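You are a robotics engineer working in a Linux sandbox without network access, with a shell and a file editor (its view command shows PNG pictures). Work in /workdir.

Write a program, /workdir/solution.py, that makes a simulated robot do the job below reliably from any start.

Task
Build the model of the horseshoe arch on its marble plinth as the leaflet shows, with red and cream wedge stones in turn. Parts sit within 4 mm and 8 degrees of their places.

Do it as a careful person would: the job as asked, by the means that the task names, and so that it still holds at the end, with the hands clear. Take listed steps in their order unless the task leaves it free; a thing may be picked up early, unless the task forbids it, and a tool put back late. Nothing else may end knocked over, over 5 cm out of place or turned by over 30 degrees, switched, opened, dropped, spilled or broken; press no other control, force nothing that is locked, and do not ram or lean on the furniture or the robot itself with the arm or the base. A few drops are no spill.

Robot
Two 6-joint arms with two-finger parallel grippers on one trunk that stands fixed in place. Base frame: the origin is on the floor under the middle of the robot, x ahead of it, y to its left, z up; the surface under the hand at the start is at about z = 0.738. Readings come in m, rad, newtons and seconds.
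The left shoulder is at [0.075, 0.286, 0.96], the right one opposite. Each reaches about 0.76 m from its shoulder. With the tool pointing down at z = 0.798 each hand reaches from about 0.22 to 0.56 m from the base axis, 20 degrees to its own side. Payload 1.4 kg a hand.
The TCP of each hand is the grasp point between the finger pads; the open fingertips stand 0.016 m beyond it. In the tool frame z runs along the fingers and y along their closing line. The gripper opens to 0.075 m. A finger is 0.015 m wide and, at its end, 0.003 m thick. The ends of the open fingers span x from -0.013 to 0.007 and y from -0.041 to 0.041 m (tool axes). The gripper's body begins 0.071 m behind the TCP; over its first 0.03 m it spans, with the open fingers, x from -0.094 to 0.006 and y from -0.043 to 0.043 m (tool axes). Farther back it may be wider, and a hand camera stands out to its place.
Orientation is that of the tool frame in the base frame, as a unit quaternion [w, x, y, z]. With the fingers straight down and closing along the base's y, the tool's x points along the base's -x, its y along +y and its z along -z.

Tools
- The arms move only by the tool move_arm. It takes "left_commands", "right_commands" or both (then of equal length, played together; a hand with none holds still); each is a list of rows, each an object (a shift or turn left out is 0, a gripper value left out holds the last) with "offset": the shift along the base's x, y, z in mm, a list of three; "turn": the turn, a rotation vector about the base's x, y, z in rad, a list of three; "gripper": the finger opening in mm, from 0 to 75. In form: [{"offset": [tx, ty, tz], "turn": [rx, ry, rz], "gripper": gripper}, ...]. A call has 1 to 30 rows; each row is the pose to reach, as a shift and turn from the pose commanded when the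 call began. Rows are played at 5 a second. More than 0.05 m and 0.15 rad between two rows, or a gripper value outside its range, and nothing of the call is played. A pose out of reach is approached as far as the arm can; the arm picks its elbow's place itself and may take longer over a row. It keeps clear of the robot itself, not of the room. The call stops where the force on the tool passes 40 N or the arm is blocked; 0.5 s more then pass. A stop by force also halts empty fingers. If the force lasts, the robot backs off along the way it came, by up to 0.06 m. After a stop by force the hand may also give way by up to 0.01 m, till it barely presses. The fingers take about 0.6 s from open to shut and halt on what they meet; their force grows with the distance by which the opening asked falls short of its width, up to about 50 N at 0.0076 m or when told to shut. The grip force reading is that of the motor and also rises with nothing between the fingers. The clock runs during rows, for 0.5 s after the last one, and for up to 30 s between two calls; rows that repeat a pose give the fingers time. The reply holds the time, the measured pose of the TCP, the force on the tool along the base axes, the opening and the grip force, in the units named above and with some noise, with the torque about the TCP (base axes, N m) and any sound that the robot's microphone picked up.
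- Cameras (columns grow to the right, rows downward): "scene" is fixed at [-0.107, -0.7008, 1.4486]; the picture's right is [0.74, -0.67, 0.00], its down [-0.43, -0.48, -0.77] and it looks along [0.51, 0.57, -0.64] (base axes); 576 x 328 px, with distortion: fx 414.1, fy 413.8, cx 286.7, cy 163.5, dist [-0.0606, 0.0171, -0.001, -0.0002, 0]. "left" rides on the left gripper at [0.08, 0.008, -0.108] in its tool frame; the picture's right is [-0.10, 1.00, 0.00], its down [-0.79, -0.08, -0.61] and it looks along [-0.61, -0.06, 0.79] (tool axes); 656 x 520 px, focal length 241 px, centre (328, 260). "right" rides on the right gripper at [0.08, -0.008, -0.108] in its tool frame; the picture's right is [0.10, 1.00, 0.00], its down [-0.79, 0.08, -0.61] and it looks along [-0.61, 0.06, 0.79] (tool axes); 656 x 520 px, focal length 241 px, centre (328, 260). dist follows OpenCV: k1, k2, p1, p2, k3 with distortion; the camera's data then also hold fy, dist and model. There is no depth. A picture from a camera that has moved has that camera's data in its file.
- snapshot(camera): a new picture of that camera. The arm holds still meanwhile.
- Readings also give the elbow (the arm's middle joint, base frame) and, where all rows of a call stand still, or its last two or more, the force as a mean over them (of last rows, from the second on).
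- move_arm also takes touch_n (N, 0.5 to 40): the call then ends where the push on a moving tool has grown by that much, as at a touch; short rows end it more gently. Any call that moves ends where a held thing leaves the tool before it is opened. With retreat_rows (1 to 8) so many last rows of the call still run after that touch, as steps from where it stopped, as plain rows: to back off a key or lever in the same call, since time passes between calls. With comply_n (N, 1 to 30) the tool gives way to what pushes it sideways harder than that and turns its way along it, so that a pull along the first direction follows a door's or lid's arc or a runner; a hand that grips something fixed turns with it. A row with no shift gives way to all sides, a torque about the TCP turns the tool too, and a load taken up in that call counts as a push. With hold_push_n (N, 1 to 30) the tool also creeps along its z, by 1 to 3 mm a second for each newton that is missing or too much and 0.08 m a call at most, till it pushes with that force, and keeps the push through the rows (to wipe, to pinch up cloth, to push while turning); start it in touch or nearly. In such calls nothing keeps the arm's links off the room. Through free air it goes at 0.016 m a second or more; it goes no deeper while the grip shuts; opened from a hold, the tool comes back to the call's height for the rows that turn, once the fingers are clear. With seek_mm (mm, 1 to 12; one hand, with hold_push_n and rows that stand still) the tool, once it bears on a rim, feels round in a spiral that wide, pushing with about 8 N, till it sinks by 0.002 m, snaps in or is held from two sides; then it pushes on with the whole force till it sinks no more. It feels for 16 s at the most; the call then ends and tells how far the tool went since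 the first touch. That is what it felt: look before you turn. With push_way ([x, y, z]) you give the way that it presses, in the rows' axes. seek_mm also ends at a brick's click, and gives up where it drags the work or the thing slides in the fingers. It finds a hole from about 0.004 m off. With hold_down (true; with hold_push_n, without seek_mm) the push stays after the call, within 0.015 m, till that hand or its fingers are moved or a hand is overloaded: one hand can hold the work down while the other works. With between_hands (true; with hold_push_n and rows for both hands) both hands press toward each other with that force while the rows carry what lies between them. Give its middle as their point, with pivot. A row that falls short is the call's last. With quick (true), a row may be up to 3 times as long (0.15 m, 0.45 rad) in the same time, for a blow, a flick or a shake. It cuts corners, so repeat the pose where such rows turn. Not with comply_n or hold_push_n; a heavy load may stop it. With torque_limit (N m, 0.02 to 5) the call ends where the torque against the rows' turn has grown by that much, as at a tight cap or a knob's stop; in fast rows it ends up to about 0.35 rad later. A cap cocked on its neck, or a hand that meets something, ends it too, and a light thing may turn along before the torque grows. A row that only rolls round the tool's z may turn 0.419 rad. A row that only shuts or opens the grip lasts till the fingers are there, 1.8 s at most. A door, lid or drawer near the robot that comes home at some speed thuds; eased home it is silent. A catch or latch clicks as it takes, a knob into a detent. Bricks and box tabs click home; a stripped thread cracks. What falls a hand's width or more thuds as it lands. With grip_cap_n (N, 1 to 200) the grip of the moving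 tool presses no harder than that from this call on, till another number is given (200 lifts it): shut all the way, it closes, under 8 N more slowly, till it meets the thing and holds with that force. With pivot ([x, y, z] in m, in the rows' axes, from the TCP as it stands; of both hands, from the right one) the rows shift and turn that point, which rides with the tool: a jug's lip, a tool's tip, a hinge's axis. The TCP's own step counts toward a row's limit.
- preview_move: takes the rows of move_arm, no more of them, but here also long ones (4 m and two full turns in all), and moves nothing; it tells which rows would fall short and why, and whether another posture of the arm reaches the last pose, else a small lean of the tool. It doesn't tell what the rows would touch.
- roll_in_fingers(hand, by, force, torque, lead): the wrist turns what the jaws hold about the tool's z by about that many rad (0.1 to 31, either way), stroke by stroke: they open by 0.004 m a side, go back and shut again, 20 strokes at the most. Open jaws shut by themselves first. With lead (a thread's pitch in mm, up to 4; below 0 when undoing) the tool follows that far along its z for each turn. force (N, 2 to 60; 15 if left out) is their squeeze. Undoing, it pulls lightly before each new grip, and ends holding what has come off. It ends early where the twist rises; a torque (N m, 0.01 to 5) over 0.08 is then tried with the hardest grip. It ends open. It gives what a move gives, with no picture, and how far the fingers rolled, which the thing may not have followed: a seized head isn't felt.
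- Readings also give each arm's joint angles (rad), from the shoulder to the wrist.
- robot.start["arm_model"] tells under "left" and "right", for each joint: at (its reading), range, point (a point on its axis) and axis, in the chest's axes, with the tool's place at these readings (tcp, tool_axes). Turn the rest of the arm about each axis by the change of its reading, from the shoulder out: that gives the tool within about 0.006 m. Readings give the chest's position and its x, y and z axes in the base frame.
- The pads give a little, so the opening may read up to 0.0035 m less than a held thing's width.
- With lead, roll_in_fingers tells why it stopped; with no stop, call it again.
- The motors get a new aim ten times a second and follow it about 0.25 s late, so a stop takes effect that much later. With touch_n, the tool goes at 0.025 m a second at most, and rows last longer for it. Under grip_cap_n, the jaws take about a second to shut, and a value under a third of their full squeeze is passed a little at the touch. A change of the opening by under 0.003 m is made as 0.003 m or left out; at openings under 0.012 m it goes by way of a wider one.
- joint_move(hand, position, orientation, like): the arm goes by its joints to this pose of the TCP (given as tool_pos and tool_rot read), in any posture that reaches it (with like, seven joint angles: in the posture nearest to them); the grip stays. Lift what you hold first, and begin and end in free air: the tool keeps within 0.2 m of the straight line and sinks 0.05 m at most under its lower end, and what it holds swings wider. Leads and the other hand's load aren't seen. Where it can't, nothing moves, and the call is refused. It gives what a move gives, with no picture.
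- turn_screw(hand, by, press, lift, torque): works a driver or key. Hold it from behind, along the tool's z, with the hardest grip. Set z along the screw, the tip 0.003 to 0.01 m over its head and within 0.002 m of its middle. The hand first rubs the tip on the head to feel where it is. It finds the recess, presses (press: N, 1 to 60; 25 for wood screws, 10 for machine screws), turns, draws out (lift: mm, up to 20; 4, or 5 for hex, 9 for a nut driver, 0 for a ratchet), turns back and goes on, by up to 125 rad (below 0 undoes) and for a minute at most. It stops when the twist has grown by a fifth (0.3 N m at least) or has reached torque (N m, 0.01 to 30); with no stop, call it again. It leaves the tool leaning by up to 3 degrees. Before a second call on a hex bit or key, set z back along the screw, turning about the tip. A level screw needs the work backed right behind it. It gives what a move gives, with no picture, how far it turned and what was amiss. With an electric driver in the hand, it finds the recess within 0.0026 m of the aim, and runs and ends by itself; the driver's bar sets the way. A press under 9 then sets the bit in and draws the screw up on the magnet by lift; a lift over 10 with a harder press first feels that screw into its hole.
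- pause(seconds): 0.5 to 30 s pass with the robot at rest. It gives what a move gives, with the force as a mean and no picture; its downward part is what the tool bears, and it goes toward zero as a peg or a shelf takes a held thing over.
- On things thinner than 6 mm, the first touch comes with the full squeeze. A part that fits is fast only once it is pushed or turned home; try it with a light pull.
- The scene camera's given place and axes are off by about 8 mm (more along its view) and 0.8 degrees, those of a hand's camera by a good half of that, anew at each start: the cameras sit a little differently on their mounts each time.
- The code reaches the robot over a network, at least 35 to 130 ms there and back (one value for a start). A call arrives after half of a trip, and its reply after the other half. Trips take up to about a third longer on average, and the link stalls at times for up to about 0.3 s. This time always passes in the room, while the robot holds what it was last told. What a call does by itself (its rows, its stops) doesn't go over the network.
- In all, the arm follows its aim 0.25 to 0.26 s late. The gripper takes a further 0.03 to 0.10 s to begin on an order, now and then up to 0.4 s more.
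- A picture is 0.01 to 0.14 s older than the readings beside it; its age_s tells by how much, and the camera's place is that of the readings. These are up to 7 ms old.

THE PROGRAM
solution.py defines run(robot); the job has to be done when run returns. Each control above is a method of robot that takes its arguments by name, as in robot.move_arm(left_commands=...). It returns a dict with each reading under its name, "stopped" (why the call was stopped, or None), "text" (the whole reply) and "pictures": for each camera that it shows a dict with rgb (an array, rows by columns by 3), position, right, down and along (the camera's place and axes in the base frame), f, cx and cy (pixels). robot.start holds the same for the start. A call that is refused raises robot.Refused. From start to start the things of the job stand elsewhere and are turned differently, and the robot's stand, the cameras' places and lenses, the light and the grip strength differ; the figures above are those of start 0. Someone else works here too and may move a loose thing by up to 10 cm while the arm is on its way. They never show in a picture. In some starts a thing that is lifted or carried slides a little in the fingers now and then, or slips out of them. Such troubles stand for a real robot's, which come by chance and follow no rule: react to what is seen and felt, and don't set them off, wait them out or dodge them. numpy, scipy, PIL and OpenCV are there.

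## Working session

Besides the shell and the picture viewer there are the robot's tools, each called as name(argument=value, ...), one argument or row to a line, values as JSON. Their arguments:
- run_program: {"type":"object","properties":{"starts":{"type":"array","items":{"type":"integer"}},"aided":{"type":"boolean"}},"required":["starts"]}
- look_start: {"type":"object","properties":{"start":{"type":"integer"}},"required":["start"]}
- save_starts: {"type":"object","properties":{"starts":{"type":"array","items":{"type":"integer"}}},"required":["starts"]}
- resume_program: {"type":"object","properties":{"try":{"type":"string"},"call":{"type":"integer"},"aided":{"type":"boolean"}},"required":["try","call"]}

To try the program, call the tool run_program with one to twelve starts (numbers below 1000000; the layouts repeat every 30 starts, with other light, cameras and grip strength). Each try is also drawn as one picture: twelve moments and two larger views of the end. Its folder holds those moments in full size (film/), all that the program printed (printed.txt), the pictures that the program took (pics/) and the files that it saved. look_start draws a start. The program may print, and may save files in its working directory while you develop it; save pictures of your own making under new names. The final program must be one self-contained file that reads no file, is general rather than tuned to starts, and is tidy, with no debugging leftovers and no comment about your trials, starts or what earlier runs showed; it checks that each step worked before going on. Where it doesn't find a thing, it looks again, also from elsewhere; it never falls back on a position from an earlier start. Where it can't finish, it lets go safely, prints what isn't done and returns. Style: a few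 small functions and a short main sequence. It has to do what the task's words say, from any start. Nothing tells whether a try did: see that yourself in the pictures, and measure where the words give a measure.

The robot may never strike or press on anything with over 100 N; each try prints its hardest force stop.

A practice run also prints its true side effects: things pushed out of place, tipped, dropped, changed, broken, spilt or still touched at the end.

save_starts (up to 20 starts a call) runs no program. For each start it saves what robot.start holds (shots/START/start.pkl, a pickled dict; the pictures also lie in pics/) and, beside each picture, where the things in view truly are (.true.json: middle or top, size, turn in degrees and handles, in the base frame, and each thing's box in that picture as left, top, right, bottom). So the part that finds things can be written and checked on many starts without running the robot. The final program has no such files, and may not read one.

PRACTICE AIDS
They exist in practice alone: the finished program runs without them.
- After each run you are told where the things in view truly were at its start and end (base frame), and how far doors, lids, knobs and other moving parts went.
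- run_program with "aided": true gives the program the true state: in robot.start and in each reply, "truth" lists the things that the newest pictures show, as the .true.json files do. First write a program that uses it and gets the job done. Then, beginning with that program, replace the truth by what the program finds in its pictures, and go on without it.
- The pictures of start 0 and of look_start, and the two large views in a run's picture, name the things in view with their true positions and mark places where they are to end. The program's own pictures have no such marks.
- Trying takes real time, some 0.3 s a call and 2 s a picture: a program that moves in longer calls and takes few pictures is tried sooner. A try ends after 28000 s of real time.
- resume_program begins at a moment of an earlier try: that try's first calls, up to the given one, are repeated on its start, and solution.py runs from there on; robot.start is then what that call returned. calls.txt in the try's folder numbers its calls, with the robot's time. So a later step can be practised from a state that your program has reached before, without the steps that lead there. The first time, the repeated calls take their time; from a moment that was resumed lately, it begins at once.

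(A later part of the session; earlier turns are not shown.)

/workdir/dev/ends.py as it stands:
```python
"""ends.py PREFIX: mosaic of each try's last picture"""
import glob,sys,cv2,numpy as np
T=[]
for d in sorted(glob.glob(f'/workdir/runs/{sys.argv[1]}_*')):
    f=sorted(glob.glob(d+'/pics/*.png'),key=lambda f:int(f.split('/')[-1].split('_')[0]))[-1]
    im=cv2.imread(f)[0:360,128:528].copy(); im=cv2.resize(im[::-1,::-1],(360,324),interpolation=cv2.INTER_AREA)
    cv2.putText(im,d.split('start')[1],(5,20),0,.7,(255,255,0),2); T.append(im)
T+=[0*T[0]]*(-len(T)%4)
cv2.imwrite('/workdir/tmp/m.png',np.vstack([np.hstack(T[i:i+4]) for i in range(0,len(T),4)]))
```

run_program(
  starts=[371,372,373,374,375,376,377,378,379,380,381,382],
)

```text
start 371: the program ran to its end; ended at 1187 s after 575 calls; force stops 0; side effects: none; picture: runs/086_start371/film.png
truly, at the start (base frame, m): marble plinth middle [0.375, 0.523, 0.829], turned 166.0 degrees; column foot middle [0.088, 0.621, 0.757], turned -116.0 degrees; column shaft middle [0.197, 0.95, 0.784], turned 30.0 degrees; column capital middle [0.126, 0.838, 0.761], turned 118.0 degrees; springer block middle [0.355, 0.834, 0.767], turned -158.0 degrees; column foot middle [0.707, 0.284, 0.757], turned -102.0 degrees; column shaft middle [0.169, 0.508, 0.784], turned 22.0 degrees; column capital middle [0.426, 0.194, 0.761], turned 135.0 degrees; springer block middle [0.596, 0.141, 0.767], turned 86.0 degrees; tympanum panel middle [0.002, 0.744, 0.793], turned -78.0 degrees; red wedge stone middle [0.159, 0.675, 0.762], turned -29.0 degrees; cream wedge stone middle [0.434, 0.29, 0.762], turned -31.0 degrees; red wedge stone middle [0.241, 0.787, 0.762], turned -56.0 degrees; cream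 wedge stone middle [0.543, 0.282, 0.762], turned -26.0 degrees; red wedge stone middle [0.268, 0.388, 0.762], turned -35.0 degrees; cream wedge stone middle [0.233, 0.684, 0.762], turned -37.0 degrees
truly, at the end (base frame, m): marble plinth middle [0.375, 0.523, 0.829], turned 166.0 degrees; column foot middle [0.304, 0.54, 0.779], turned 51.0 degrees; column shaft middle [0.444, 0.506, 0.822], turned -1.0 degrees; column capital middle [0.445, 0.506, 0.869], turned 60.0 degrees; springer block middle [0.309, 0.538, 0.899], turned 166.0 degrees; column foot middle [0.445, 0.505, 0.779], turned -46.0 degrees; column shaft middle [0.305, 0.539, 0.822], turned -77.0 degrees; column capital middle [0.304, 0.54, 0.869], turned -160.0 degrees; springer block middle [0.44, 0.507, 0.899], turned -13.0 degrees; tympanum panel middle [0.374, 0.523, 0.933], turned 166.0 degrees; red wedge stone middle [0.42, 0.511, 0.973], turned 166.0 degrees; cream wedge stone middle [0.436, 0.507, 0.953], turned -14.0 degrees; red wedge stone middle [0.328, 0.534, 0.973], turned -14.0 degrees; cream wedge stone middle [0.398, 0.516, 0.986], turned -14.0 degrees; red wedge stone middle [0.302, 0.54, 0.93], turned 167.0 degrees; cream wedge stone middle [0.312, 0.539, 0.953], turned -14.0 degrees
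Setback: a pose was out of reach
The arch is built.

start 372: the program ran to its end; ended at 1176 s after 555 calls; force stops 0; side effects: none; picture: runs/086_start372/film.png
truly, at the start (base frame, m): marble plinth middle [0.484, 0.04, 0.825], turned -85.0 degrees; column foot middle [0.366, 0.325, 0.753], turned 50.0 degrees; column shaft middle [0.488, 0.259, 0.78], turned -43.0 degrees; column capital middle [0.528, 0.338, 0.757], turned -137.0 degrees; springer block middle [0.654, 0.36, 0.763], turned -40.0 degrees; column foot middle [0.434, -0.343, 0.753], turned -101.0 degrees; column shaft middle [0.596, -0.113, 0.78], turned 47.0 degrees; column capital middle [0.511, -0.171, 0.757], turned 88.0 degrees; springer block middle [0.65, -0.306, 0.763], turned 42.0 degrees; tympanum panel middle [0.448, 0.424, 0.789], turned -97.0 degrees; red wedge stone middle [0.381, 0.226, 0.758], turned -72.0 degrees; cream wedge stone middle [0.432, -0.151, 0.758], turned -91.0 degrees; red wedge stone middle [0.629, 0.241, 0.758], turned -70.0 degrees; cream wedge stone middle [0.418, -0.27, 0.758], turned -67.0 degrees; red wedge stone middle [0.379, -0.071, 0.758], turned -76.0 degrees; cream wedge stone middle [0.439, 0.229, 0.758], turned -91.0 degrees
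truly, at the end (base frame, m): marble plinth middle [0.484, 0.04, 0.825], turned -85.0 degrees; column foot middle [0.478, 0.112, 0.775], turned 27.0 degrees; column shaft middle [0.478, 0.112, 0.818], turned -67.0 degrees; column capital middle [0.478, 0.112, 0.865], turned -170.0 degrees; springer block middle [0.489, -0.027, 0.895], turned -86.0 degrees; column foot middle [0.49, -0.032, 0.775], turned -85.0 degrees; column shaft middle [0.489, -0.032, 0.818], turned 66.0 degrees; column capital middle [0.489, -0.032, 0.865], turned 109.0 degrees; springer block middle [0.478, 0.107, 0.895], turned 95.0 degrees; tympanum panel middle [0.483, 0.04, 0.93], turned 95.0 degrees; red wedge stone middle [0.477, 0.114, 0.926], turned -85.0 degrees; cream wedge stone middle [0.485, 0.014, 0.982], turned 95.0 degrees; red wedge stone middle [0.483, 0.04, 0.986], turned 95.0 degrees; cream wedge stone middle [0.489, -0.024, 0.949], turned -86.0 degrees; red wedge stone middle [0.489, -0.034, 0.926], turned -86.0 degrees; cream wedge stone middle [0.478, 0.104, 0.949], turned -85.0 degrees
Setback: the column capital does not show where it was
The arch is built.

start 373: the program ran to its end; ended at 1385 s after 653 calls; force stops 0; side effects: none; picture: runs/086_start373/film.png
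truly, at the start (base frame, m): marble plinth middle [0.517, -0.072, 0.82], turned -85.0 degrees; column foot middle [0.638, 0.109, 0.748], turned -142.0 degrees; column shaft middle [0.546, 0.121, 0.775], turned 10.0 degrees; column capital middle [0.576, 0.301, 0.752], turned 172.0 degrees; springer block middle [0.65, 0.348, 0.758], turned 144.0 degrees; column foot middle [0.55, -0.258, 0.748], turned 20.0 degrees; column shaft middle [0.417, -0.418, 0.775], turned 126.0 degrees; column capital middle [0.65, -0.249, 0.752], turned 33.0 degrees; springer block middle [0.546, -0.45, 0.758], turned 109.0 degrees; tympanum panel middle [0.368, 0.309, 0.784], turned -146.0 degrees; red wedge stone middle [0.38, 0.123, 0.753], turned -60.0 degrees; cream wedge stone middle [0.499, -0.325, 0.753], turned -103.0 degrees; red wedge stone middle [0.587, 0.215, 0.753], turned -56.0 degrees; cream wedge stone middle [0.472, -0.249, 0.753], turned -59.0 degrees; red wedge stone middle [0.405, -0.156, 0.753], turned -57.0 degrees; cream wedge stone middle [0.491, 0.142, 0.753], turned -78.0 degrees
truly, at the end (base frame, m): marble plinth middle [0.508, -0.076, 0.82], turned -96.0 degrees; column foot middle [0.515, -0.004, 0.77], turned 172.0 degrees; column shaft middle [0.515, -0.004, 0.813], turned -6.0 degrees; column capital middle [0.515, -0.004, 0.86], turned 99.0 degrees; springer block middle [0.515, -0.009, 0.89], turned 84.0 degrees; column foot middle [0.501, -0.148, 0.77], turned -118.0 degrees; column shaft middle [0.501, -0.148, 0.813], turned 160.0 degrees; column capital middle [0.5, -0.148, 0.86], turned 52.0 degrees; springer block middle [0.501, -0.144, 0.89], turned -96.0 degrees; tympanum panel middle [0.508, -0.076, 0.924], turned -96.0 degrees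; red wedge stone middle [0.515, -0.002, 0.921], turned -96.0 degrees; cream wedge stone middle [0.501, -0.139, 0.944], turned -96.0 degrees; red wedge stone middle [0.503, -0.123, 0.964], turned 84.0 degrees; cream wedge stone middle [0.514, -0.012, 0.944], turned 84.0 degrees; red wedge stone middle [0.507, -0.075, 0.981], turned 84.0 degrees; cream wedge stone middle [0.505, -0.101, 0.977], turned -96.0 degrees
Setback: the tympanum panel did not go in
The arch is built.

start 374: the program ran to its end; ended at 1526 s after 686 calls; force stops 0; side effects: none; picture: runs/086_start374/film.png
truly, at the start (base frame, m): marble plinth middle [0.499, -0.003, 0.824], turned -130.0 degrees; column foot middle [0.658, 0.335, 0.752], turned -80.0 degrees; column shaft middle [0.59, 0.241, 0.779], turned -42.0 degrees; column capital middle [0.658, 0.03, 0.756], turned -142.0 degrees; springer block middle [0.76, 0.379, 0.762], turned -39.0 degrees; column foot middle [0.564, -0.103, 0.752], turned 109.0 degrees; column shaft middle [0.427, 0.054, 0.779], turned 73.0 degrees; column capital middle [0.303, -0.263, 0.756], turned 77.0 degrees; springer block middle [0.389, -0.33, 0.762], turned 117.0 degrees; tympanum panel middle [0.75, 0.219, 0.788], turned -20.0 degrees; red wedge stone middle [0.485, 0.239, 0.757], turned -106.0 degrees; cream wedge stone middle [0.287, 0.007, 0.757], turned -124.0 degrees; red wedge stone middle [0.7, 0.116, 0.757], turned -127.0 degrees; cream wedge stone middle [0.341, -0.112, 0.757], turned -111.0 degrees; red wedge stone middle [0.391, 0.007, 0.757], turned -126.0 degrees; cream wedge stone middle [0.527, 0.161, 0.757], turned -132.0 degrees
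truly, at the end (base frame, m): marble plinth middle [0.468, 0.018, 0.824], turned -145.0 degrees; column foot middle [0.527, 0.06, 0.774], turned -106.0 degrees; column shaft middle [0.528, 0.059, 0.817], turned -62.0 degrees; column capital middle [0.527, 0.059, 0.864], turned -93.0 degrees; springer block middle [0.523, 0.056, 0.894], turned 35.0 degrees; column foot middle [0.409, -0.024, 0.774], turned -102.0 degrees; column shaft middle [0.409, -0.024, 0.817], turned 48.0 degrees; column capital middle [0.409, -0.024, 0.864], turned 25.0 degrees; springer block middle [0.413, -0.022, 0.894], turned -144.0 degrees; tympanum panel middle [0.467, 0.018, 0.929], turned 35.0 degrees; red wedge stone middle [0.506, 0.046, 0.968], turned -145.0 degrees; cream wedge stone middle [0.415, -0.019, 0.948], turned -145.0 degrees; red wedge stone middle [0.467, 0.018, 0.985], turned -145.0 degrees; cream wedge stone middle [0.446, 0.003, 0.981], turned 35.0 degrees; red wedge stone middle [0.407, -0.024, 0.925], turned -145.0 degrees; cream wedge stone middle [0.488, 0.032, 0.981], turned -145.0 degrees
Setback: the springer block was not between the fingers
Setback: the springer block had to be shoved
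The arch is built.

start 375: the program ran to its end; ended at 1757 s after 829 calls; force stops 0; side effects: none; picture: runs/086_start375/film.png
truly, at the start (base frame, m): marble plinth middle [0.507, 0.031, 0.815], turned -92.0 degrees; column foot middle [0.616, -0.038, 0.743], turned 1.0 degrees; column shaft middle [0.492, 0.232, 0.77], turned -168.0 degrees; column capital middle [0.65, 0.312, 0.747], turned 88.0 degrees; springer block middle [0.376, 0.36, 0.753], turned 85.0 degrees; column foot middle [0.393, 0.139, 0.743], turned 59.0 degrees; column shaft middle [0.502, -0.161, 0.77], turned 175.0 degrees; column capital middle [0.386, -0.348, 0.747], turned -51.0 degrees; springer block middle [0.518, -0.364, 0.753], turned 104.0 degrees; tympanum panel middle [0.615, 0.099, 0.779], turned 96.0 degrees; red wedge stone middle [0.384, 0.284, 0.748], turned -101.0 degrees; cream wedge stone middle [0.37, -0.089, 0.748], turned -71.0 degrees; red wedge stone middle [0.547, 0.337, 0.748], turned -62.0 degrees; cream wedge stone middle [0.457, -0.249, 0.748], turned -88.0 degrees; red wedge stone middle [0.351, 0.016, 0.748], turned -108.0 degrees; cream wedge stone middle [0.435, 0.248, 0.748], turned -91.0 degrees
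truly, at the end (base frame, m): marble plinth middle [0.507, 0.031, 0.815], turned -92.0 degrees; column foot middle [0.504, -0.041, 0.765], turned -46.0 degrees; column shaft middle [0.509, 0.103, 0.808], turned 176.0 degrees; column capital middle [0.509, 0.103, 0.855], turned 48.0 degrees; springer block middle [0.509, 0.099, 0.885], turned 89.0 degrees; column foot middle [0.508, 0.103, 0.765], turned -99.0 degrees; column shaft middle [0.504, -0.041, 0.808], turned -167.0 degrees; column capital middle [0.504, -0.041, 0.855], turned -63.0 degrees; springer block middle [0.505, -0.037, 0.885], turned -97.0 degrees; tympanum panel middle [0.508, 0.032, 0.92], turned -91.0 degrees; red wedge stone middle [0.51, 0.107, 0.916], turned -92.0 degrees; cream wedge stone middle [0.508, 0.058, 0.972], turned 88.0 degrees; red wedge stone middle [0.507, -0.016, 0.959], turned 88.0 degrees; cream wedge stone middle [0.506, -0.033, 0.939], turned -92.0 degrees; red wedge stone middle [0.507, -0.043, 0.916], turned -92.0 degrees; cream wedge stone middle [0.509, 0.096, 0.939], turned -92.0 degrees
Setback: the model does not show where it was
Setback: the tympanum panel did not go in
Setback: the hand does not get to its place
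The arch is built.

start 376: the program ran to its end; ended at 1107 s after 529 calls; force stops 0; side effects: none; picture: runs/086_start376/film.png
truly, at the start (base frame, m): marble plinth middle [0.49, -0.047, 0.819], turned -89.0 degrees; column foot middle [0.59, 0.289, 0.747], turned -127.0 degrees; column shaft middle [0.641, 0.401, 0.774], turned -39.0 degrees; column capital middle [0.621, 0.026, 0.751], turned -26.0 degrees; springer block middle [0.475, 0.288, 0.757], turned 173.0 degrees; column foot middle [0.613, -0.159, 0.747], turned 127.0 degrees; column shaft middle [0.34, -0.323, 0.774], turned 121.0 degrees; column capital middle [0.411, -0.463, 0.751], turned -99.0 degrees; springer block middle [0.708, -0.326, 0.757], turned -140.0 degrees; tympanum panel middle [0.384, 0.244, 0.783], turned 75.0 degrees; red wedge stone middle [0.364, 0.093, 0.752], turned -64.0 degrees; cream wedge stone middle [0.453, -0.264, 0.752], turned -100.0 degrees; red wedge stone middle [0.619, 0.212, 0.752], turned -61.0 degrees; cream wedge stone middle [0.409, -0.351, 0.752], turned -99.0 degrees; red wedge stone middle [0.377, -0.102, 0.752], turned -83.0 degrees; cream wedge stone middle [0.511, 0.174, 0.752], turned -109.0 degrees
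truly, at the end (base frame, m): marble plinth middle [0.49, -0.047, 0.819], turned -89.0 degrees; column foot middle [0.489, 0.025, 0.769], turned -21.0 degrees; column shaft middle [0.489, 0.026, 0.812], turned -85.0 degrees; column capital middle [0.489, 0.025, 0.859], turned -24.0 degrees; springer block middle [0.489, 0.021, 0.889], turned 90.0 degrees; column foot middle [0.492, -0.119, 0.769], turned 135.0 degrees; column shaft middle [0.491, -0.119, 0.812], turned 87.0 degrees; column capital middle [0.491, -0.119, 0.859], turned -55.0 degrees; springer block middle [0.491, -0.115, 0.889], turned -88.0 degrees; tympanum panel middle [0.49, -0.046, 0.923], turned 91.0 degrees; red wedge stone middle [0.49, 0.027, 0.92], turned -90.0 degrees; cream wedge stone middle [0.489, -0.021, 0.976], turned 90.0 degrees; red wedge stone middle [0.49, -0.047, 0.98], turned 91.0 degrees; cream wedge stone middle [0.49, -0.111, 0.943], turned -89.0 degrees; red wedge stone middle [0.49, -0.12, 0.92], turned -89.0 degrees; cream wedge stone middle [0.49, -0.072, 0.976], turned 91.0 degrees
The arch is built.

start 377: the program ran to its end; ended at 1175 s after 555 calls; force stops 0; side effects: none; picture: runs/086_start377/film.png
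truly, at the start (base frame, m): marble plinth middle [0.483, 0.025, 0.828], turned 83.0 degrees; column foot middle [0.579, 0.054, 0.756], turned 171.0 degrees; column shaft middle [0.645, 0.382, 0.783], turned -96.0 degrees; column capital middle [0.537, 0.29, 0.76], turned 6.0 degrees; springer block middle [0.626, 0.461, 0.766], turned -11.0 degrees; column foot middle [0.693, -0.285, 0.756], turned 124.0 degrees; column shaft middle [0.532, -0.15, 0.783], turned -5.0 degrees; column capital middle [0.339, -0.362, 0.76], turned -148.0 degrees; springer block middle [0.446, -0.425, 0.766], turned -23.0 degrees; tympanum panel middle [0.434, 0.475, 0.792], turned -165.0 degrees; cream wedge stone middle [0.47, -0.181, 0.761], turned -108.0 degrees; red wedge stone middle [0.553, 0.215, 0.761], turned -122.0 degrees; cream wedge stone middle [0.382, -0.279, 0.761], turned -103.0 degrees; red wedge stone middle [0.363, -0.011, 0.761], turned -64.0 degrees; cream wedge stone middle [0.423, 0.21, 0.761], turned -122.0 degrees; red wedge stone middle [0.623, -0.153, 0.761], turned -93.0 degrees
truly, at the end (base frame, m): marble plinth middle [0.483, 0.025, 0.828], turned 83.0 degrees; column foot middle [0.492, 0.097, 0.778], turned 149.0 degrees; column shaft middle [0.491, 0.097, 0.821], turned -129.0 degrees; column capital middle [0.492, 0.097, 0.868], turned -20.0 degrees; springer block middle [0.491, 0.092, 0.898], turned 83.0 degrees; column foot middle [0.474, -0.047, 0.778], turned 164.0 degrees; column shaft middle [0.474, -0.047, 0.821], turned 17.0 degrees; column capital middle [0.474, -0.046, 0.868], turned -37.0 degrees; springer block middle [0.474, -0.042, 0.898], turned -97.0 degrees; tympanum panel middle [0.483, 0.024, 0.932], turned 83.0 degrees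; red wedge stone middle [0.493, 0.097, 0.929], turned -97.0 degrees; cream wedge stone middle [0.48, -0.001, 0.985], turned 83.0 degrees; red wedge stone middle [0.483, 0.025, 0.989], turned 83.0 degrees; cream wedge stone middle [0.475, -0.04, 0.952], turned -97.0 degrees; red wedge stone middle [0.477, -0.023, 0.972], turned -97.0 degrees; cream wedge stone middle [0.491, 0.088, 0.953], turned -97.0 degrees
Setback: the springer block slipped out of the fingers
The arch is built.

start 378: the program ran to its end; ended at 1175 s after 578 calls; force stops 0; side effects: none; picture: runs/086_start378/film.png
truly, at the start (base frame, m): marble plinth middle [0.459, -0.007, 0.822], turned -99.0 degrees; column foot middle [0.58, 0.029, 0.75], turned 165.0 degrees; column shaft middle [0.553, -0.119, 0.777], turned 130.0 degrees; column capital middle [0.551, 0.377, 0.754], turned 1.0 degrees; springer block middle [0.736, 0.256, 0.76], turned 142.0 degrees; column foot middle [0.566, -0.282, 0.75], turned -88.0 degrees; column shaft middle [0.605, -0.216, 0.777], turned -23.0 degrees; column capital middle [0.526, -0.438, 0.754], turned 33.0 degrees; springer block middle [0.471, -0.223, 0.76], turned 104.0 degrees; tympanum panel middle [0.426, 0.305, 0.786], turned 17.0 degrees; red wedge stone middle [0.321, 0.182, 0.755], turned -94.0 degrees; cream wedge stone middle [0.322, -0.132, 0.755], turned -117.0 degrees; red wedge stone middle [0.532, 0.227, 0.755], turned -92.0 degrees; cream wedge stone middle [0.49, -0.337, 0.755], turned -129.0 degrees; red wedge stone middle [0.317, -0.064, 0.755], turned -94.0 degrees; cream wedge stone middle [0.389, 0.193, 0.755], turned -67.0 degrees
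truly, at the end (base frame, m): marble plinth middle [0.459, -0.007, 0.822], turned -99.0 degrees; column foot middle [0.47, 0.064, 0.772], turned -164.0 degrees; column shaft middle [0.448, -0.078, 0.815], turned 135.0 degrees; column capital middle [0.47, 0.064, 0.862], turned -25.0 degrees; springer block middle [0.449, -0.075, 0.892], turned -99.0 degrees; column foot middle [0.448, -0.079, 0.772], turned 156.0 degrees; column shaft middle [0.47, 0.064, 0.815], turned 5.0 degrees; column capital middle [0.448, -0.079, 0.862], turned 81.0 degrees; springer block middle [0.469, 0.059, 0.892], turned 81.0 degrees; tympanum panel middle [0.459, -0.008, 0.926], turned -99.0 degrees; red wedge stone middle [0.47, 0.065, 0.923], turned -99.0 degrees; cream wedge stone middle [0.454, -0.033, 0.979], turned -99.0 degrees; red wedge stone middle [0.451, -0.055, 0.966], turned 81.0 degrees; cream wedge stone middle [0.448, -0.071, 0.946], turned -99.0 degrees; red wedge stone middle [0.447, -0.08, 0.923], turned -99.0 degrees; cream wedge stone middle [0.462, 0.017, 0.979], turned 81.0 degrees
The arch is built.

start 379: the program ran to its end; ended at 1128 s after 545 calls; force stops 0; side effects: none; picture: runs/086_start379/film.png
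truly, at the start (base frame, m): marble plinth middle [0.47, 0.053, 0.823], turned -82.0 degrees; column foot middle [0.435, 0.401, 0.751], turned -45.0 degrees; column shaft middle [0.569, 0.147, 0.778], turned 94.0 degrees; column capital middle [0.327, 0.364, 0.755], turned 33.0 degrees; springer block middle [0.54, 0.404, 0.761], turned 6.0 degrees; column foot middle [0.378, -0.314, 0.751], turned -42.0 degrees; column shaft middle [0.591, -0.257, 0.778], turned 165.0 degrees; column capital middle [0.365, -0.086, 0.755], turned -125.0 degrees; springer block middle [0.71, -0.139, 0.761], turned 0.0 degrees; tympanum panel middle [0.686, 0.51, 0.788], turned -40.0 degrees; red wedge stone middle [0.35, 0.208, 0.756], turned -102.0 degrees; cream wedge stone middle [0.512, -0.178, 0.756], turned -75.0 degrees; red wedge stone middle [0.529, 0.346, 0.756], turned -101.0 degrees; cream wedge stone middle [0.412, -0.217, 0.756], turned -99.0 degrees; red wedge stone middle [0.359, 0.009, 0.756], turned -73.0 degrees; cream wedge stone middle [0.451, 0.261, 0.756], turned -93.0 degrees
truly, at the end (base frame, m): marble plinth middle [0.47, 0.053, 0.823], turned -82.0 degrees; column foot middle [0.459, 0.124, 0.773], turned -82.0 degrees; column shaft middle [0.459, 0.125, 0.816], turned 81.0 degrees; column capital middle [0.459, 0.125, 0.863], turned 73.0 degrees; springer block middle [0.479, -0.014, 0.893], turned -82.0 degrees; column foot middle [0.479, -0.018, 0.773], turned -22.0 degrees; column shaft middle [0.48, -0.018, 0.816], turned -154.0 degrees; column capital middle [0.479, -0.019, 0.863], turned -122.0 degrees; springer block middle [0.46, 0.12, 0.893], turned 98.0 degrees; tympanum panel middle [0.47, 0.053, 0.928], turned -82.0 degrees; red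 wedge stone middle [0.46, 0.126, 0.924], turned -82.0 degrees; cream wedge stone middle [0.466, 0.078, 0.98], turned 98.0 degrees; red wedge stone middle [0.47, 0.053, 0.985], turned 98.0 degrees; cream wedge stone middle [0.473, 0.028, 0.98], turned 98.0 degrees; red wedge stone middle [0.476, 0.006, 0.967], turned -82.0 degrees; cream wedge stone middle [0.461, 0.116, 0.948], turned -82.0 degrees
The arch is built.

start 380: the program ran to its end; ended at 1100 s after 537 calls; force stops 0; side effects: none; picture: runs/086_start380/film.png
truly, at the start (base frame, m): marble plinth middle [0.474, -0.055, 0.82], turned -94.0 degrees; column foot middle [0.288, -0.106, 0.748], turned -61.0 degrees; column shaft middle [0.491, 0.166, 0.775], turned 149.0 degrees; column capital middle [0.456, 0.353, 0.752], turned 163.0 degrees; springer block middle [0.445, 0.425, 0.758], turned -152.0 degrees; column foot middle [0.289, -0.418, 0.748], turned -165.0 degrees; column shaft middle [0.379, -0.167, 0.775], turned 2.0 degrees; column capital middle [0.433, -0.412, 0.752], turned 7.0 degrees; springer block middle [0.596, -0.456, 0.758], turned -18.0 degrees; tympanum panel middle [0.39, 0.212, 0.784], turned -2.0 degrees; red wedge stone middle [0.338, 0.106, 0.753], turned -99.0 degrees; cream wedge stone middle [0.393, -0.25, 0.753], turned -65.0 degrees; red wedge stone middle [0.591, 0.202, 0.753], turned -62.0 degrees; cream wedge stone middle [0.366, -0.334, 0.753], turned -116.0 degrees; red wedge stone middle [0.353, -0.087, 0.753], turned -82.0 degrees; cream wedge stone middle [0.395, 0.084, 0.753], turned -89.0 degrees
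truly, at the end (base frame, m): marble plinth middle [0.474, -0.055, 0.82], turned -94.0 degrees; column foot middle [0.479, 0.018, 0.77], turned 103.0 degrees; column shaft middle [0.478, 0.018, 0.813], turned 128.0 degrees; column capital middle [0.478, 0.018, 0.86], turned 95.0 degrees; springer block middle [0.478, 0.013, 0.89], turned 85.0 degrees; column foot middle [0.47, -0.126, 0.77], turned -135.0 degrees; column shaft middle [0.469, -0.126, 0.813], turned 12.0 degrees; column capital middle [0.469, -0.126, 0.86], turned 45.0 degrees; springer block middle [0.469, -0.122, 0.89], turned -93.0 degrees; tympanum panel middle [0.473, -0.055, 0.925], turned -93.0 degrees; red wedge stone middle [0.477, 0.019, 0.921], turned -94.0 degrees; cream wedge stone middle [0.476, 0.01, 0.945], turned 86.0 degrees; red wedge stone middle [0.473, -0.054, 0.981], turned -94.0 degrees; cream wedge stone middle [0.469, -0.119, 0.944], turned -93.0 degrees; red wedge stone middle [0.47, -0.103, 0.964], turned -93.0 degrees; cream wedge stone middle [0.471, -0.081, 0.977], turned 87.0 degrees
The arch is built.

start 381: the program ran to its end; ended at 1317 s after 609 calls; force stops 0; side effects: none; picture: runs/086_start381/film.png
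truly, at the start (base frame, m): marble plinth middle [0.496, -0.044, 0.819], turned -101.0 degrees; column foot middle [0.416, 0.283, 0.747], turned -69.0 degrees; column shaft middle [0.526, 0.35, 0.774], turned -64.0 degrees; column capital middle [0.429, 0.183, 0.751], turned -64.0 degrees; springer block middle [0.713, 0.264, 0.757], turned -145.0 degrees; column foot middle [0.37, -0.399, 0.747], turned -61.0 degrees; column shaft middle [0.591, -0.063, 0.774], turned -122.0 degrees; column capital middle [0.633, -0.336, 0.751], turned -171.0 degrees; springer block middle [0.474, -0.29, 0.757], turned 59.0 degrees; tympanum panel middle [0.533, 0.288, 0.783], turned 173.0 degrees; red wedge stone middle [0.34, 0.152, 0.752], turned -100.0 degrees; cream wedge stone middle [0.417, -0.24, 0.752], turned -104.0 degrees; red wedge stone middle [0.582, 0.222, 0.752], turned -89.0 degrees; cream wedge stone middle [0.456, -0.398, 0.752], turned -124.0 degrees; red wedge stone middle [0.34, -0.099, 0.752], turned -94.0 degrees; cream wedge stone middle [0.4, 0.105, 0.752], turned -126.0 degrees
truly, at the end (base frame, m): marble plinth middle [0.496, -0.044, 0.819], turned -101.0 degrees; column foot middle [0.51, 0.027, 0.769], turned 59.0 degrees; column shaft middle [0.51, 0.027, 0.812], turned -59.0 degrees; column capital middle [0.51, 0.027, 0.859], turned -103.0 degrees; springer block middle [0.483, -0.111, 0.889], turned -101.0 degrees; column foot middle [0.482, -0.115, 0.769], turned -161.0 degrees; column shaft middle [0.482, -0.115, 0.812], turned -133.0 degrees; column capital middle [0.482, -0.115, 0.859], turned 13.0 degrees; springer block middle [0.509, 0.022, 0.889], turned 79.0 degrees; tympanum panel middle [0.497, -0.044, 0.924], turned 79.0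 degrees; red wedge stone middle [0.51, 0.028, 0.92], turned -100.0 degrees; cream wedge stone middle [0.485, -0.107, 0.944], turned -101.0 degrees; red wedge stone middle [0.488, -0.091, 0.963], turned -101.0 degrees; cream wedge stone middle [0.501, -0.019, 0.976], turned 79.0 degrees; red wedge stone middle [0.483, -0.116, 0.92], turned -101.0 degrees; cream wedge stone middle [0.493, -0.069, 0.976], turned 79.0 degrees
Setback: the column capital slid in the fingers
Setback: the column capital slipped out of the fingers
Setback: the red wedge stone is not where it was
Setback: the red wedge stone is not where it was
Setback: the red wedge stone is not where it was
Setback: the tympanum panel seems to have moved
Setback: the red wedge stone slid in the fingers
Setback: the tympanum panel seems to have moved
The arch is built.

start 382: the program ran to its end; ended at 1008 s after 484 calls; force stops 0; side effects: none; picture: runs/086_start382/film.png
truly, at the start (base frame, m): marble plinth middle [0.476, 0.008, 0.828], turned -86.0 degrees; column foot middle [0.605, 0.139, 0.756], turned -124.0 degrees; column shaft middle [0.475, 0.489, 0.783], turned -159.0 degrees; column capital middle [0.627, 0.432, 0.761], turned 61.0 degrees; springer block middle [0.468, 0.362, 0.766], turned 2.0 degrees; column foot middle [0.603, 0.007, 0.756], turned -14.0 degrees; column shaft middle [0.666, -0.254, 0.783], turned -137.0 degrees; column capital middle [0.474, -0.354, 0.761], turned 91.0 degrees; springer block middle [0.589, -0.367, 0.766], turned 2.0 degrees; tympanum panel middle [0.364, 0.316, 0.793], turned -116.0 degrees; red wedge stone middle [0.335, 0.104, 0.761], turned -83.0 degrees; cream wedge stone middle [0.468, -0.217, 0.761], turned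 -85.0 degrees; red wedge stone middle [0.528, 0.276, 0.761], turned -58.0 degrees; cream wedge stone middle [0.522, -0.181, 0.761], turned -93.0 degrees; red wedge stone middle [0.358, -0.088, 0.761], turned -117.0 degrees; cream wedge stone middle [0.489, 0.2, 0.761], turned -98.0 degrees
truly, at the end (base frame, m): marble plinth middle [0.476, 0.008, 0.828], turned -86.0 degrees; column foot middle [0.47, 0.08, 0.778], turned -151.0 degrees; column shaft middle [0.47, 0.08, 0.821], turned 157.0 degrees; column capital middle [0.47, 0.08, 0.868], turned 16.0 degrees; springer block middle [0.481, -0.06, 0.898], turned -85.0 degrees; column foot middle [0.481, -0.063, 0.778], turned 19.0 degrees; column shaft middle [0.482, -0.064, 0.821], turned -108.0 degrees; column capital middle [0.481, -0.064, 0.868], turned 133.0 degrees; springer block middle [0.47, 0.075, 0.898], turned 94.0 degrees; tympanum panel middle [0.476, 0.007, 0.933], turned 95.0 degrees; red wedge stone middle [0.47, 0.08, 0.929], turned -85.0 degrees; cream wedge stone middle [0.481, -0.057, 0.953], turned -86.0 degrees; red wedge stone middle [0.476, 0.007, 0.99], turned 94.0 degrees; cream wedge stone middle [0.474, 0.032, 0.986], turned 95.0 degrees; red wedge stone middle [0.48, -0.04, 0.973], turned -86.0 degrees; cream wedge stone middle [0.47, 0.071, 0.953], turned -85.0 degrees
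The arch is built.
```

```bash
cd /workdir/dev; export OMP_NUM_THREADS=1; python ends.py 086; cat > t3.py <<'E'
import numpy as np
# true end poses as given in the reply (mm, degrees): plinth, then f s c S f s c S T r k r k r k
D={371:"375 523 829 166;304 540 779;444 506 822;445 506 869;309 538 899 166;445 505 779;305 539 822;304 540 869;440 507 899 -13;374 523 933 166;420 511 973 166;436 507 953 -14;328 534 973 -14;398 516 986 -14;302 540 930 167;312 539 953 -14",
372:"484 40 825 -85;478 112 775;478 112 818;478 112 865;489 -27 895 -86;490 -32 775;489 -32 818;489 -32 865;478 107 895 95;483 40 930 95;477 114 926 -85;485 14 982 95;483 40 986 95;489 -24 949 -86;489 -34 926 -86;478 104 949 -85",
373:"508 -76 820 -96;515 -4 770;515 -4 813;515 -4 860;515 -9 890 84;501 -148 770;501 -148 813;500 -148 860;501 -144 890 -96;508 -76 924 -96;515 -2 921 -96;501 -139 944 -96;503 -123 964 84;514 -12 944 84;507 -75 981 84;505 -101 977 -96",
374:"468 18 824 -145;527 60 774;528 59 817;527 59 864;523 56 894 35;409 -24 774;409 -24 817;409 -24 864;413 -22 894 -144;467 18 929 35;506 46 968 -145;415 -19 948 -145;467 18 985 -145;446 3 981 35;407 -24 925 -145;488 32 981 -145",
375:"507 31 815 -92;504 -41 765;509 103 808;509 103 855;509 99 885 89;508 103 765;504 -41 808;504 -41 855;505 -37 885 -97;508 32 920 -91;510 107 916 -92;508 58 972 88;507 -16 959 88;506 -33 939 -92;507 -43 916 -92;509 96 939 -92",
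376:"490 -47 819 -89;489 25 769;489 26 812;489 25 859;489 21 889 90;492 -119 769;491 -119 812;491 -119 859;491 -115 889 -88;490 -46 923 91;490 27 920 -90;489 -21 976 90;490 -47 980 91;490 -111 943 -89;490 -120 920 -89;490 -72 976 91",
377:"483 25 828 83;492 97 778;491 97 821;492 97 868;491 92 898 83;474 -47 778;474 -47 821;474 -46 868;474 -42 898 -97;483 24 932 83;493 97 929 -97;480 -1 985 83;483 25 989 83;475 -40 952 -97;477 -23 972 -97;491 88 953 -97",
378:"459 -7 822 -99;470 64 772;448 -78 815;470 64 862;449 -75 892 -99;448 -79 772;470 64 815;448 -79 862;469 59 892 81;459 -8 926 -99;470 65 923 -99;454 -33 979 -99;451 -55 966 81;448 -71 946 -99;447 -80 923 -99;462 17 979 81",
379:"470 53 823 -82;459 124 773;459 125 816;459 125 863;479 -14 893 -82;479 -18 773;480 -18 816;479 -19 863;460 120 893 98;470 53 928 -82;460 126 924 -82;466 78 980 98;470 53 985 98;473 28 980 98;476 6 967 -82;461 116 948 -82",
380:"474 -55 820 -94;479 18 770;478 18 813;478 18 860;478 13 890 85;470 -126 770;469 -126 813;469 -126 860;469 -122 890 -93;473 -55 925 -93;477 19 921 -94;476 10 945 86;473 -54 981 -94;469 -119 944 -93;470 -103 964 -93;471 -81 977 87",
381:"496 -44 819 -101;510 27 769;510 27 812;510 27 859;483 -111 889 -101;482 -115 769;482 -115 812;482 -115 859;509 22 889 79;497 -44 924 79;510 28 920 -100;485 -107 944 -101;488 -91 963 -101;501 -19 976 79;483 -116 920 -101;493 -69 976 79",
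382:"476 8 828 -86;470 80 778;470 80 821;470 80 868;481 -60 898 -85;481 -63 778;482 -64 821;481 -64 868;470 75 898 94;476 7 933 95;470 80 929 -85;481 -57 953 -86;476 7 990 94;474 32 986 95;480 -40 973 -86;470 71 953 -85"}
# seats as (|along|, height above the plinth's middle); stones from the medians of the box middles
seats=dict(f=[(72,-50)],s=[(72,-7)],c=[(72,40)],S=[(67.5,70)],T=[(0,104.5)],r=[(73,100.8),(47.5,144),(0,161.3)],k=[(64,124.3),(25.3,157)])
for n,t in D.items():
    P,*parts=[list(map(float,p.split())) for p in t.split(';')]; a=np.radians(P[3]); u=np.array([np.cos(a),np.sin(a)]); v=np.array([-u[1],u[0]])
    e=[min(np.linalg.norm([abs(np.subtract(p[:2],P[:2])@u)-x,np.subtract(p[:2],P[:2])@v,p[2]-P[2]-z]) for x,z in seats[k]) for k,p in zip('fscSfscSTrkrkrk',parts)]
    print(n,'worst %.1f mm'%max(e),'yaw',max(abs((p[3]-P[3]+90)%180-90) for p in parts if len(p)>3))
E
python t3.py; md5sum ../solution.py
```

```text
371 worst 2.3 mm yaw 1.0
372 worst 1.9 mm yaw 1.0
373 worst 1.5 mm yaw 0.0
374 worst 1.4 mm yaw 1.0
375 worst 3.1 mm yaw 5.0
376 worst 1.6 mm yaw 1.0
377 worst 1.5 mm yaw 0.0
378 worst 1.5 mm yaw 0.0
379 worst 1.2 mm yaw 0.0
380 worst 2.8 mm yaw 1.0
381 worst 1.8 mm yaw 1.0
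382 worst 1.9 mm yaw 1.0
31f558965039ba03eeabc0f61763ab15  ../solution.py
```

View /workdir/tmp/m.png

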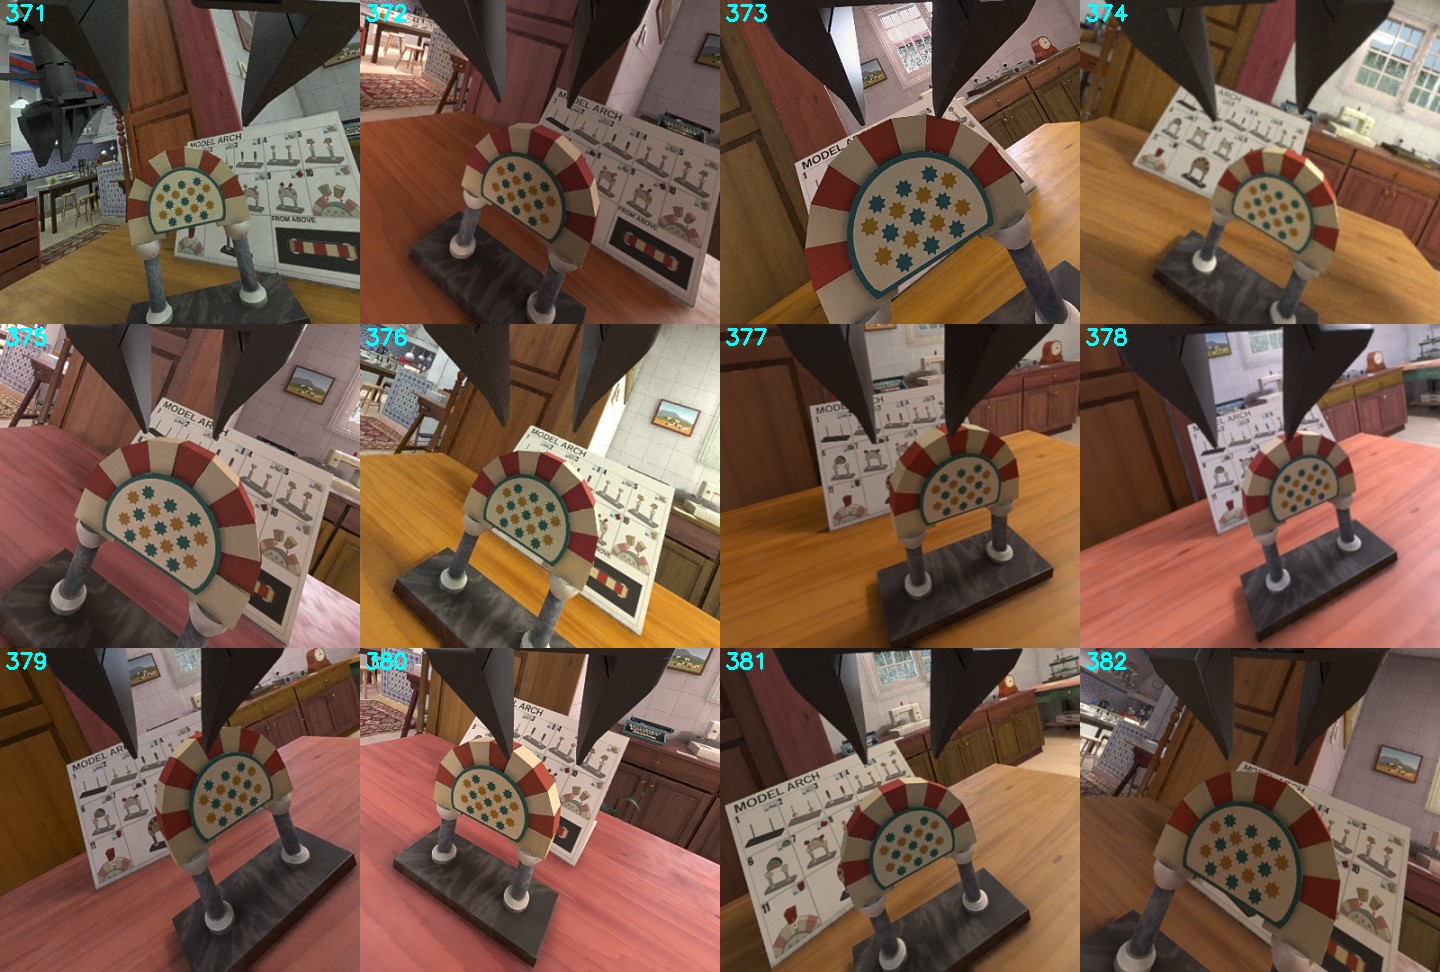

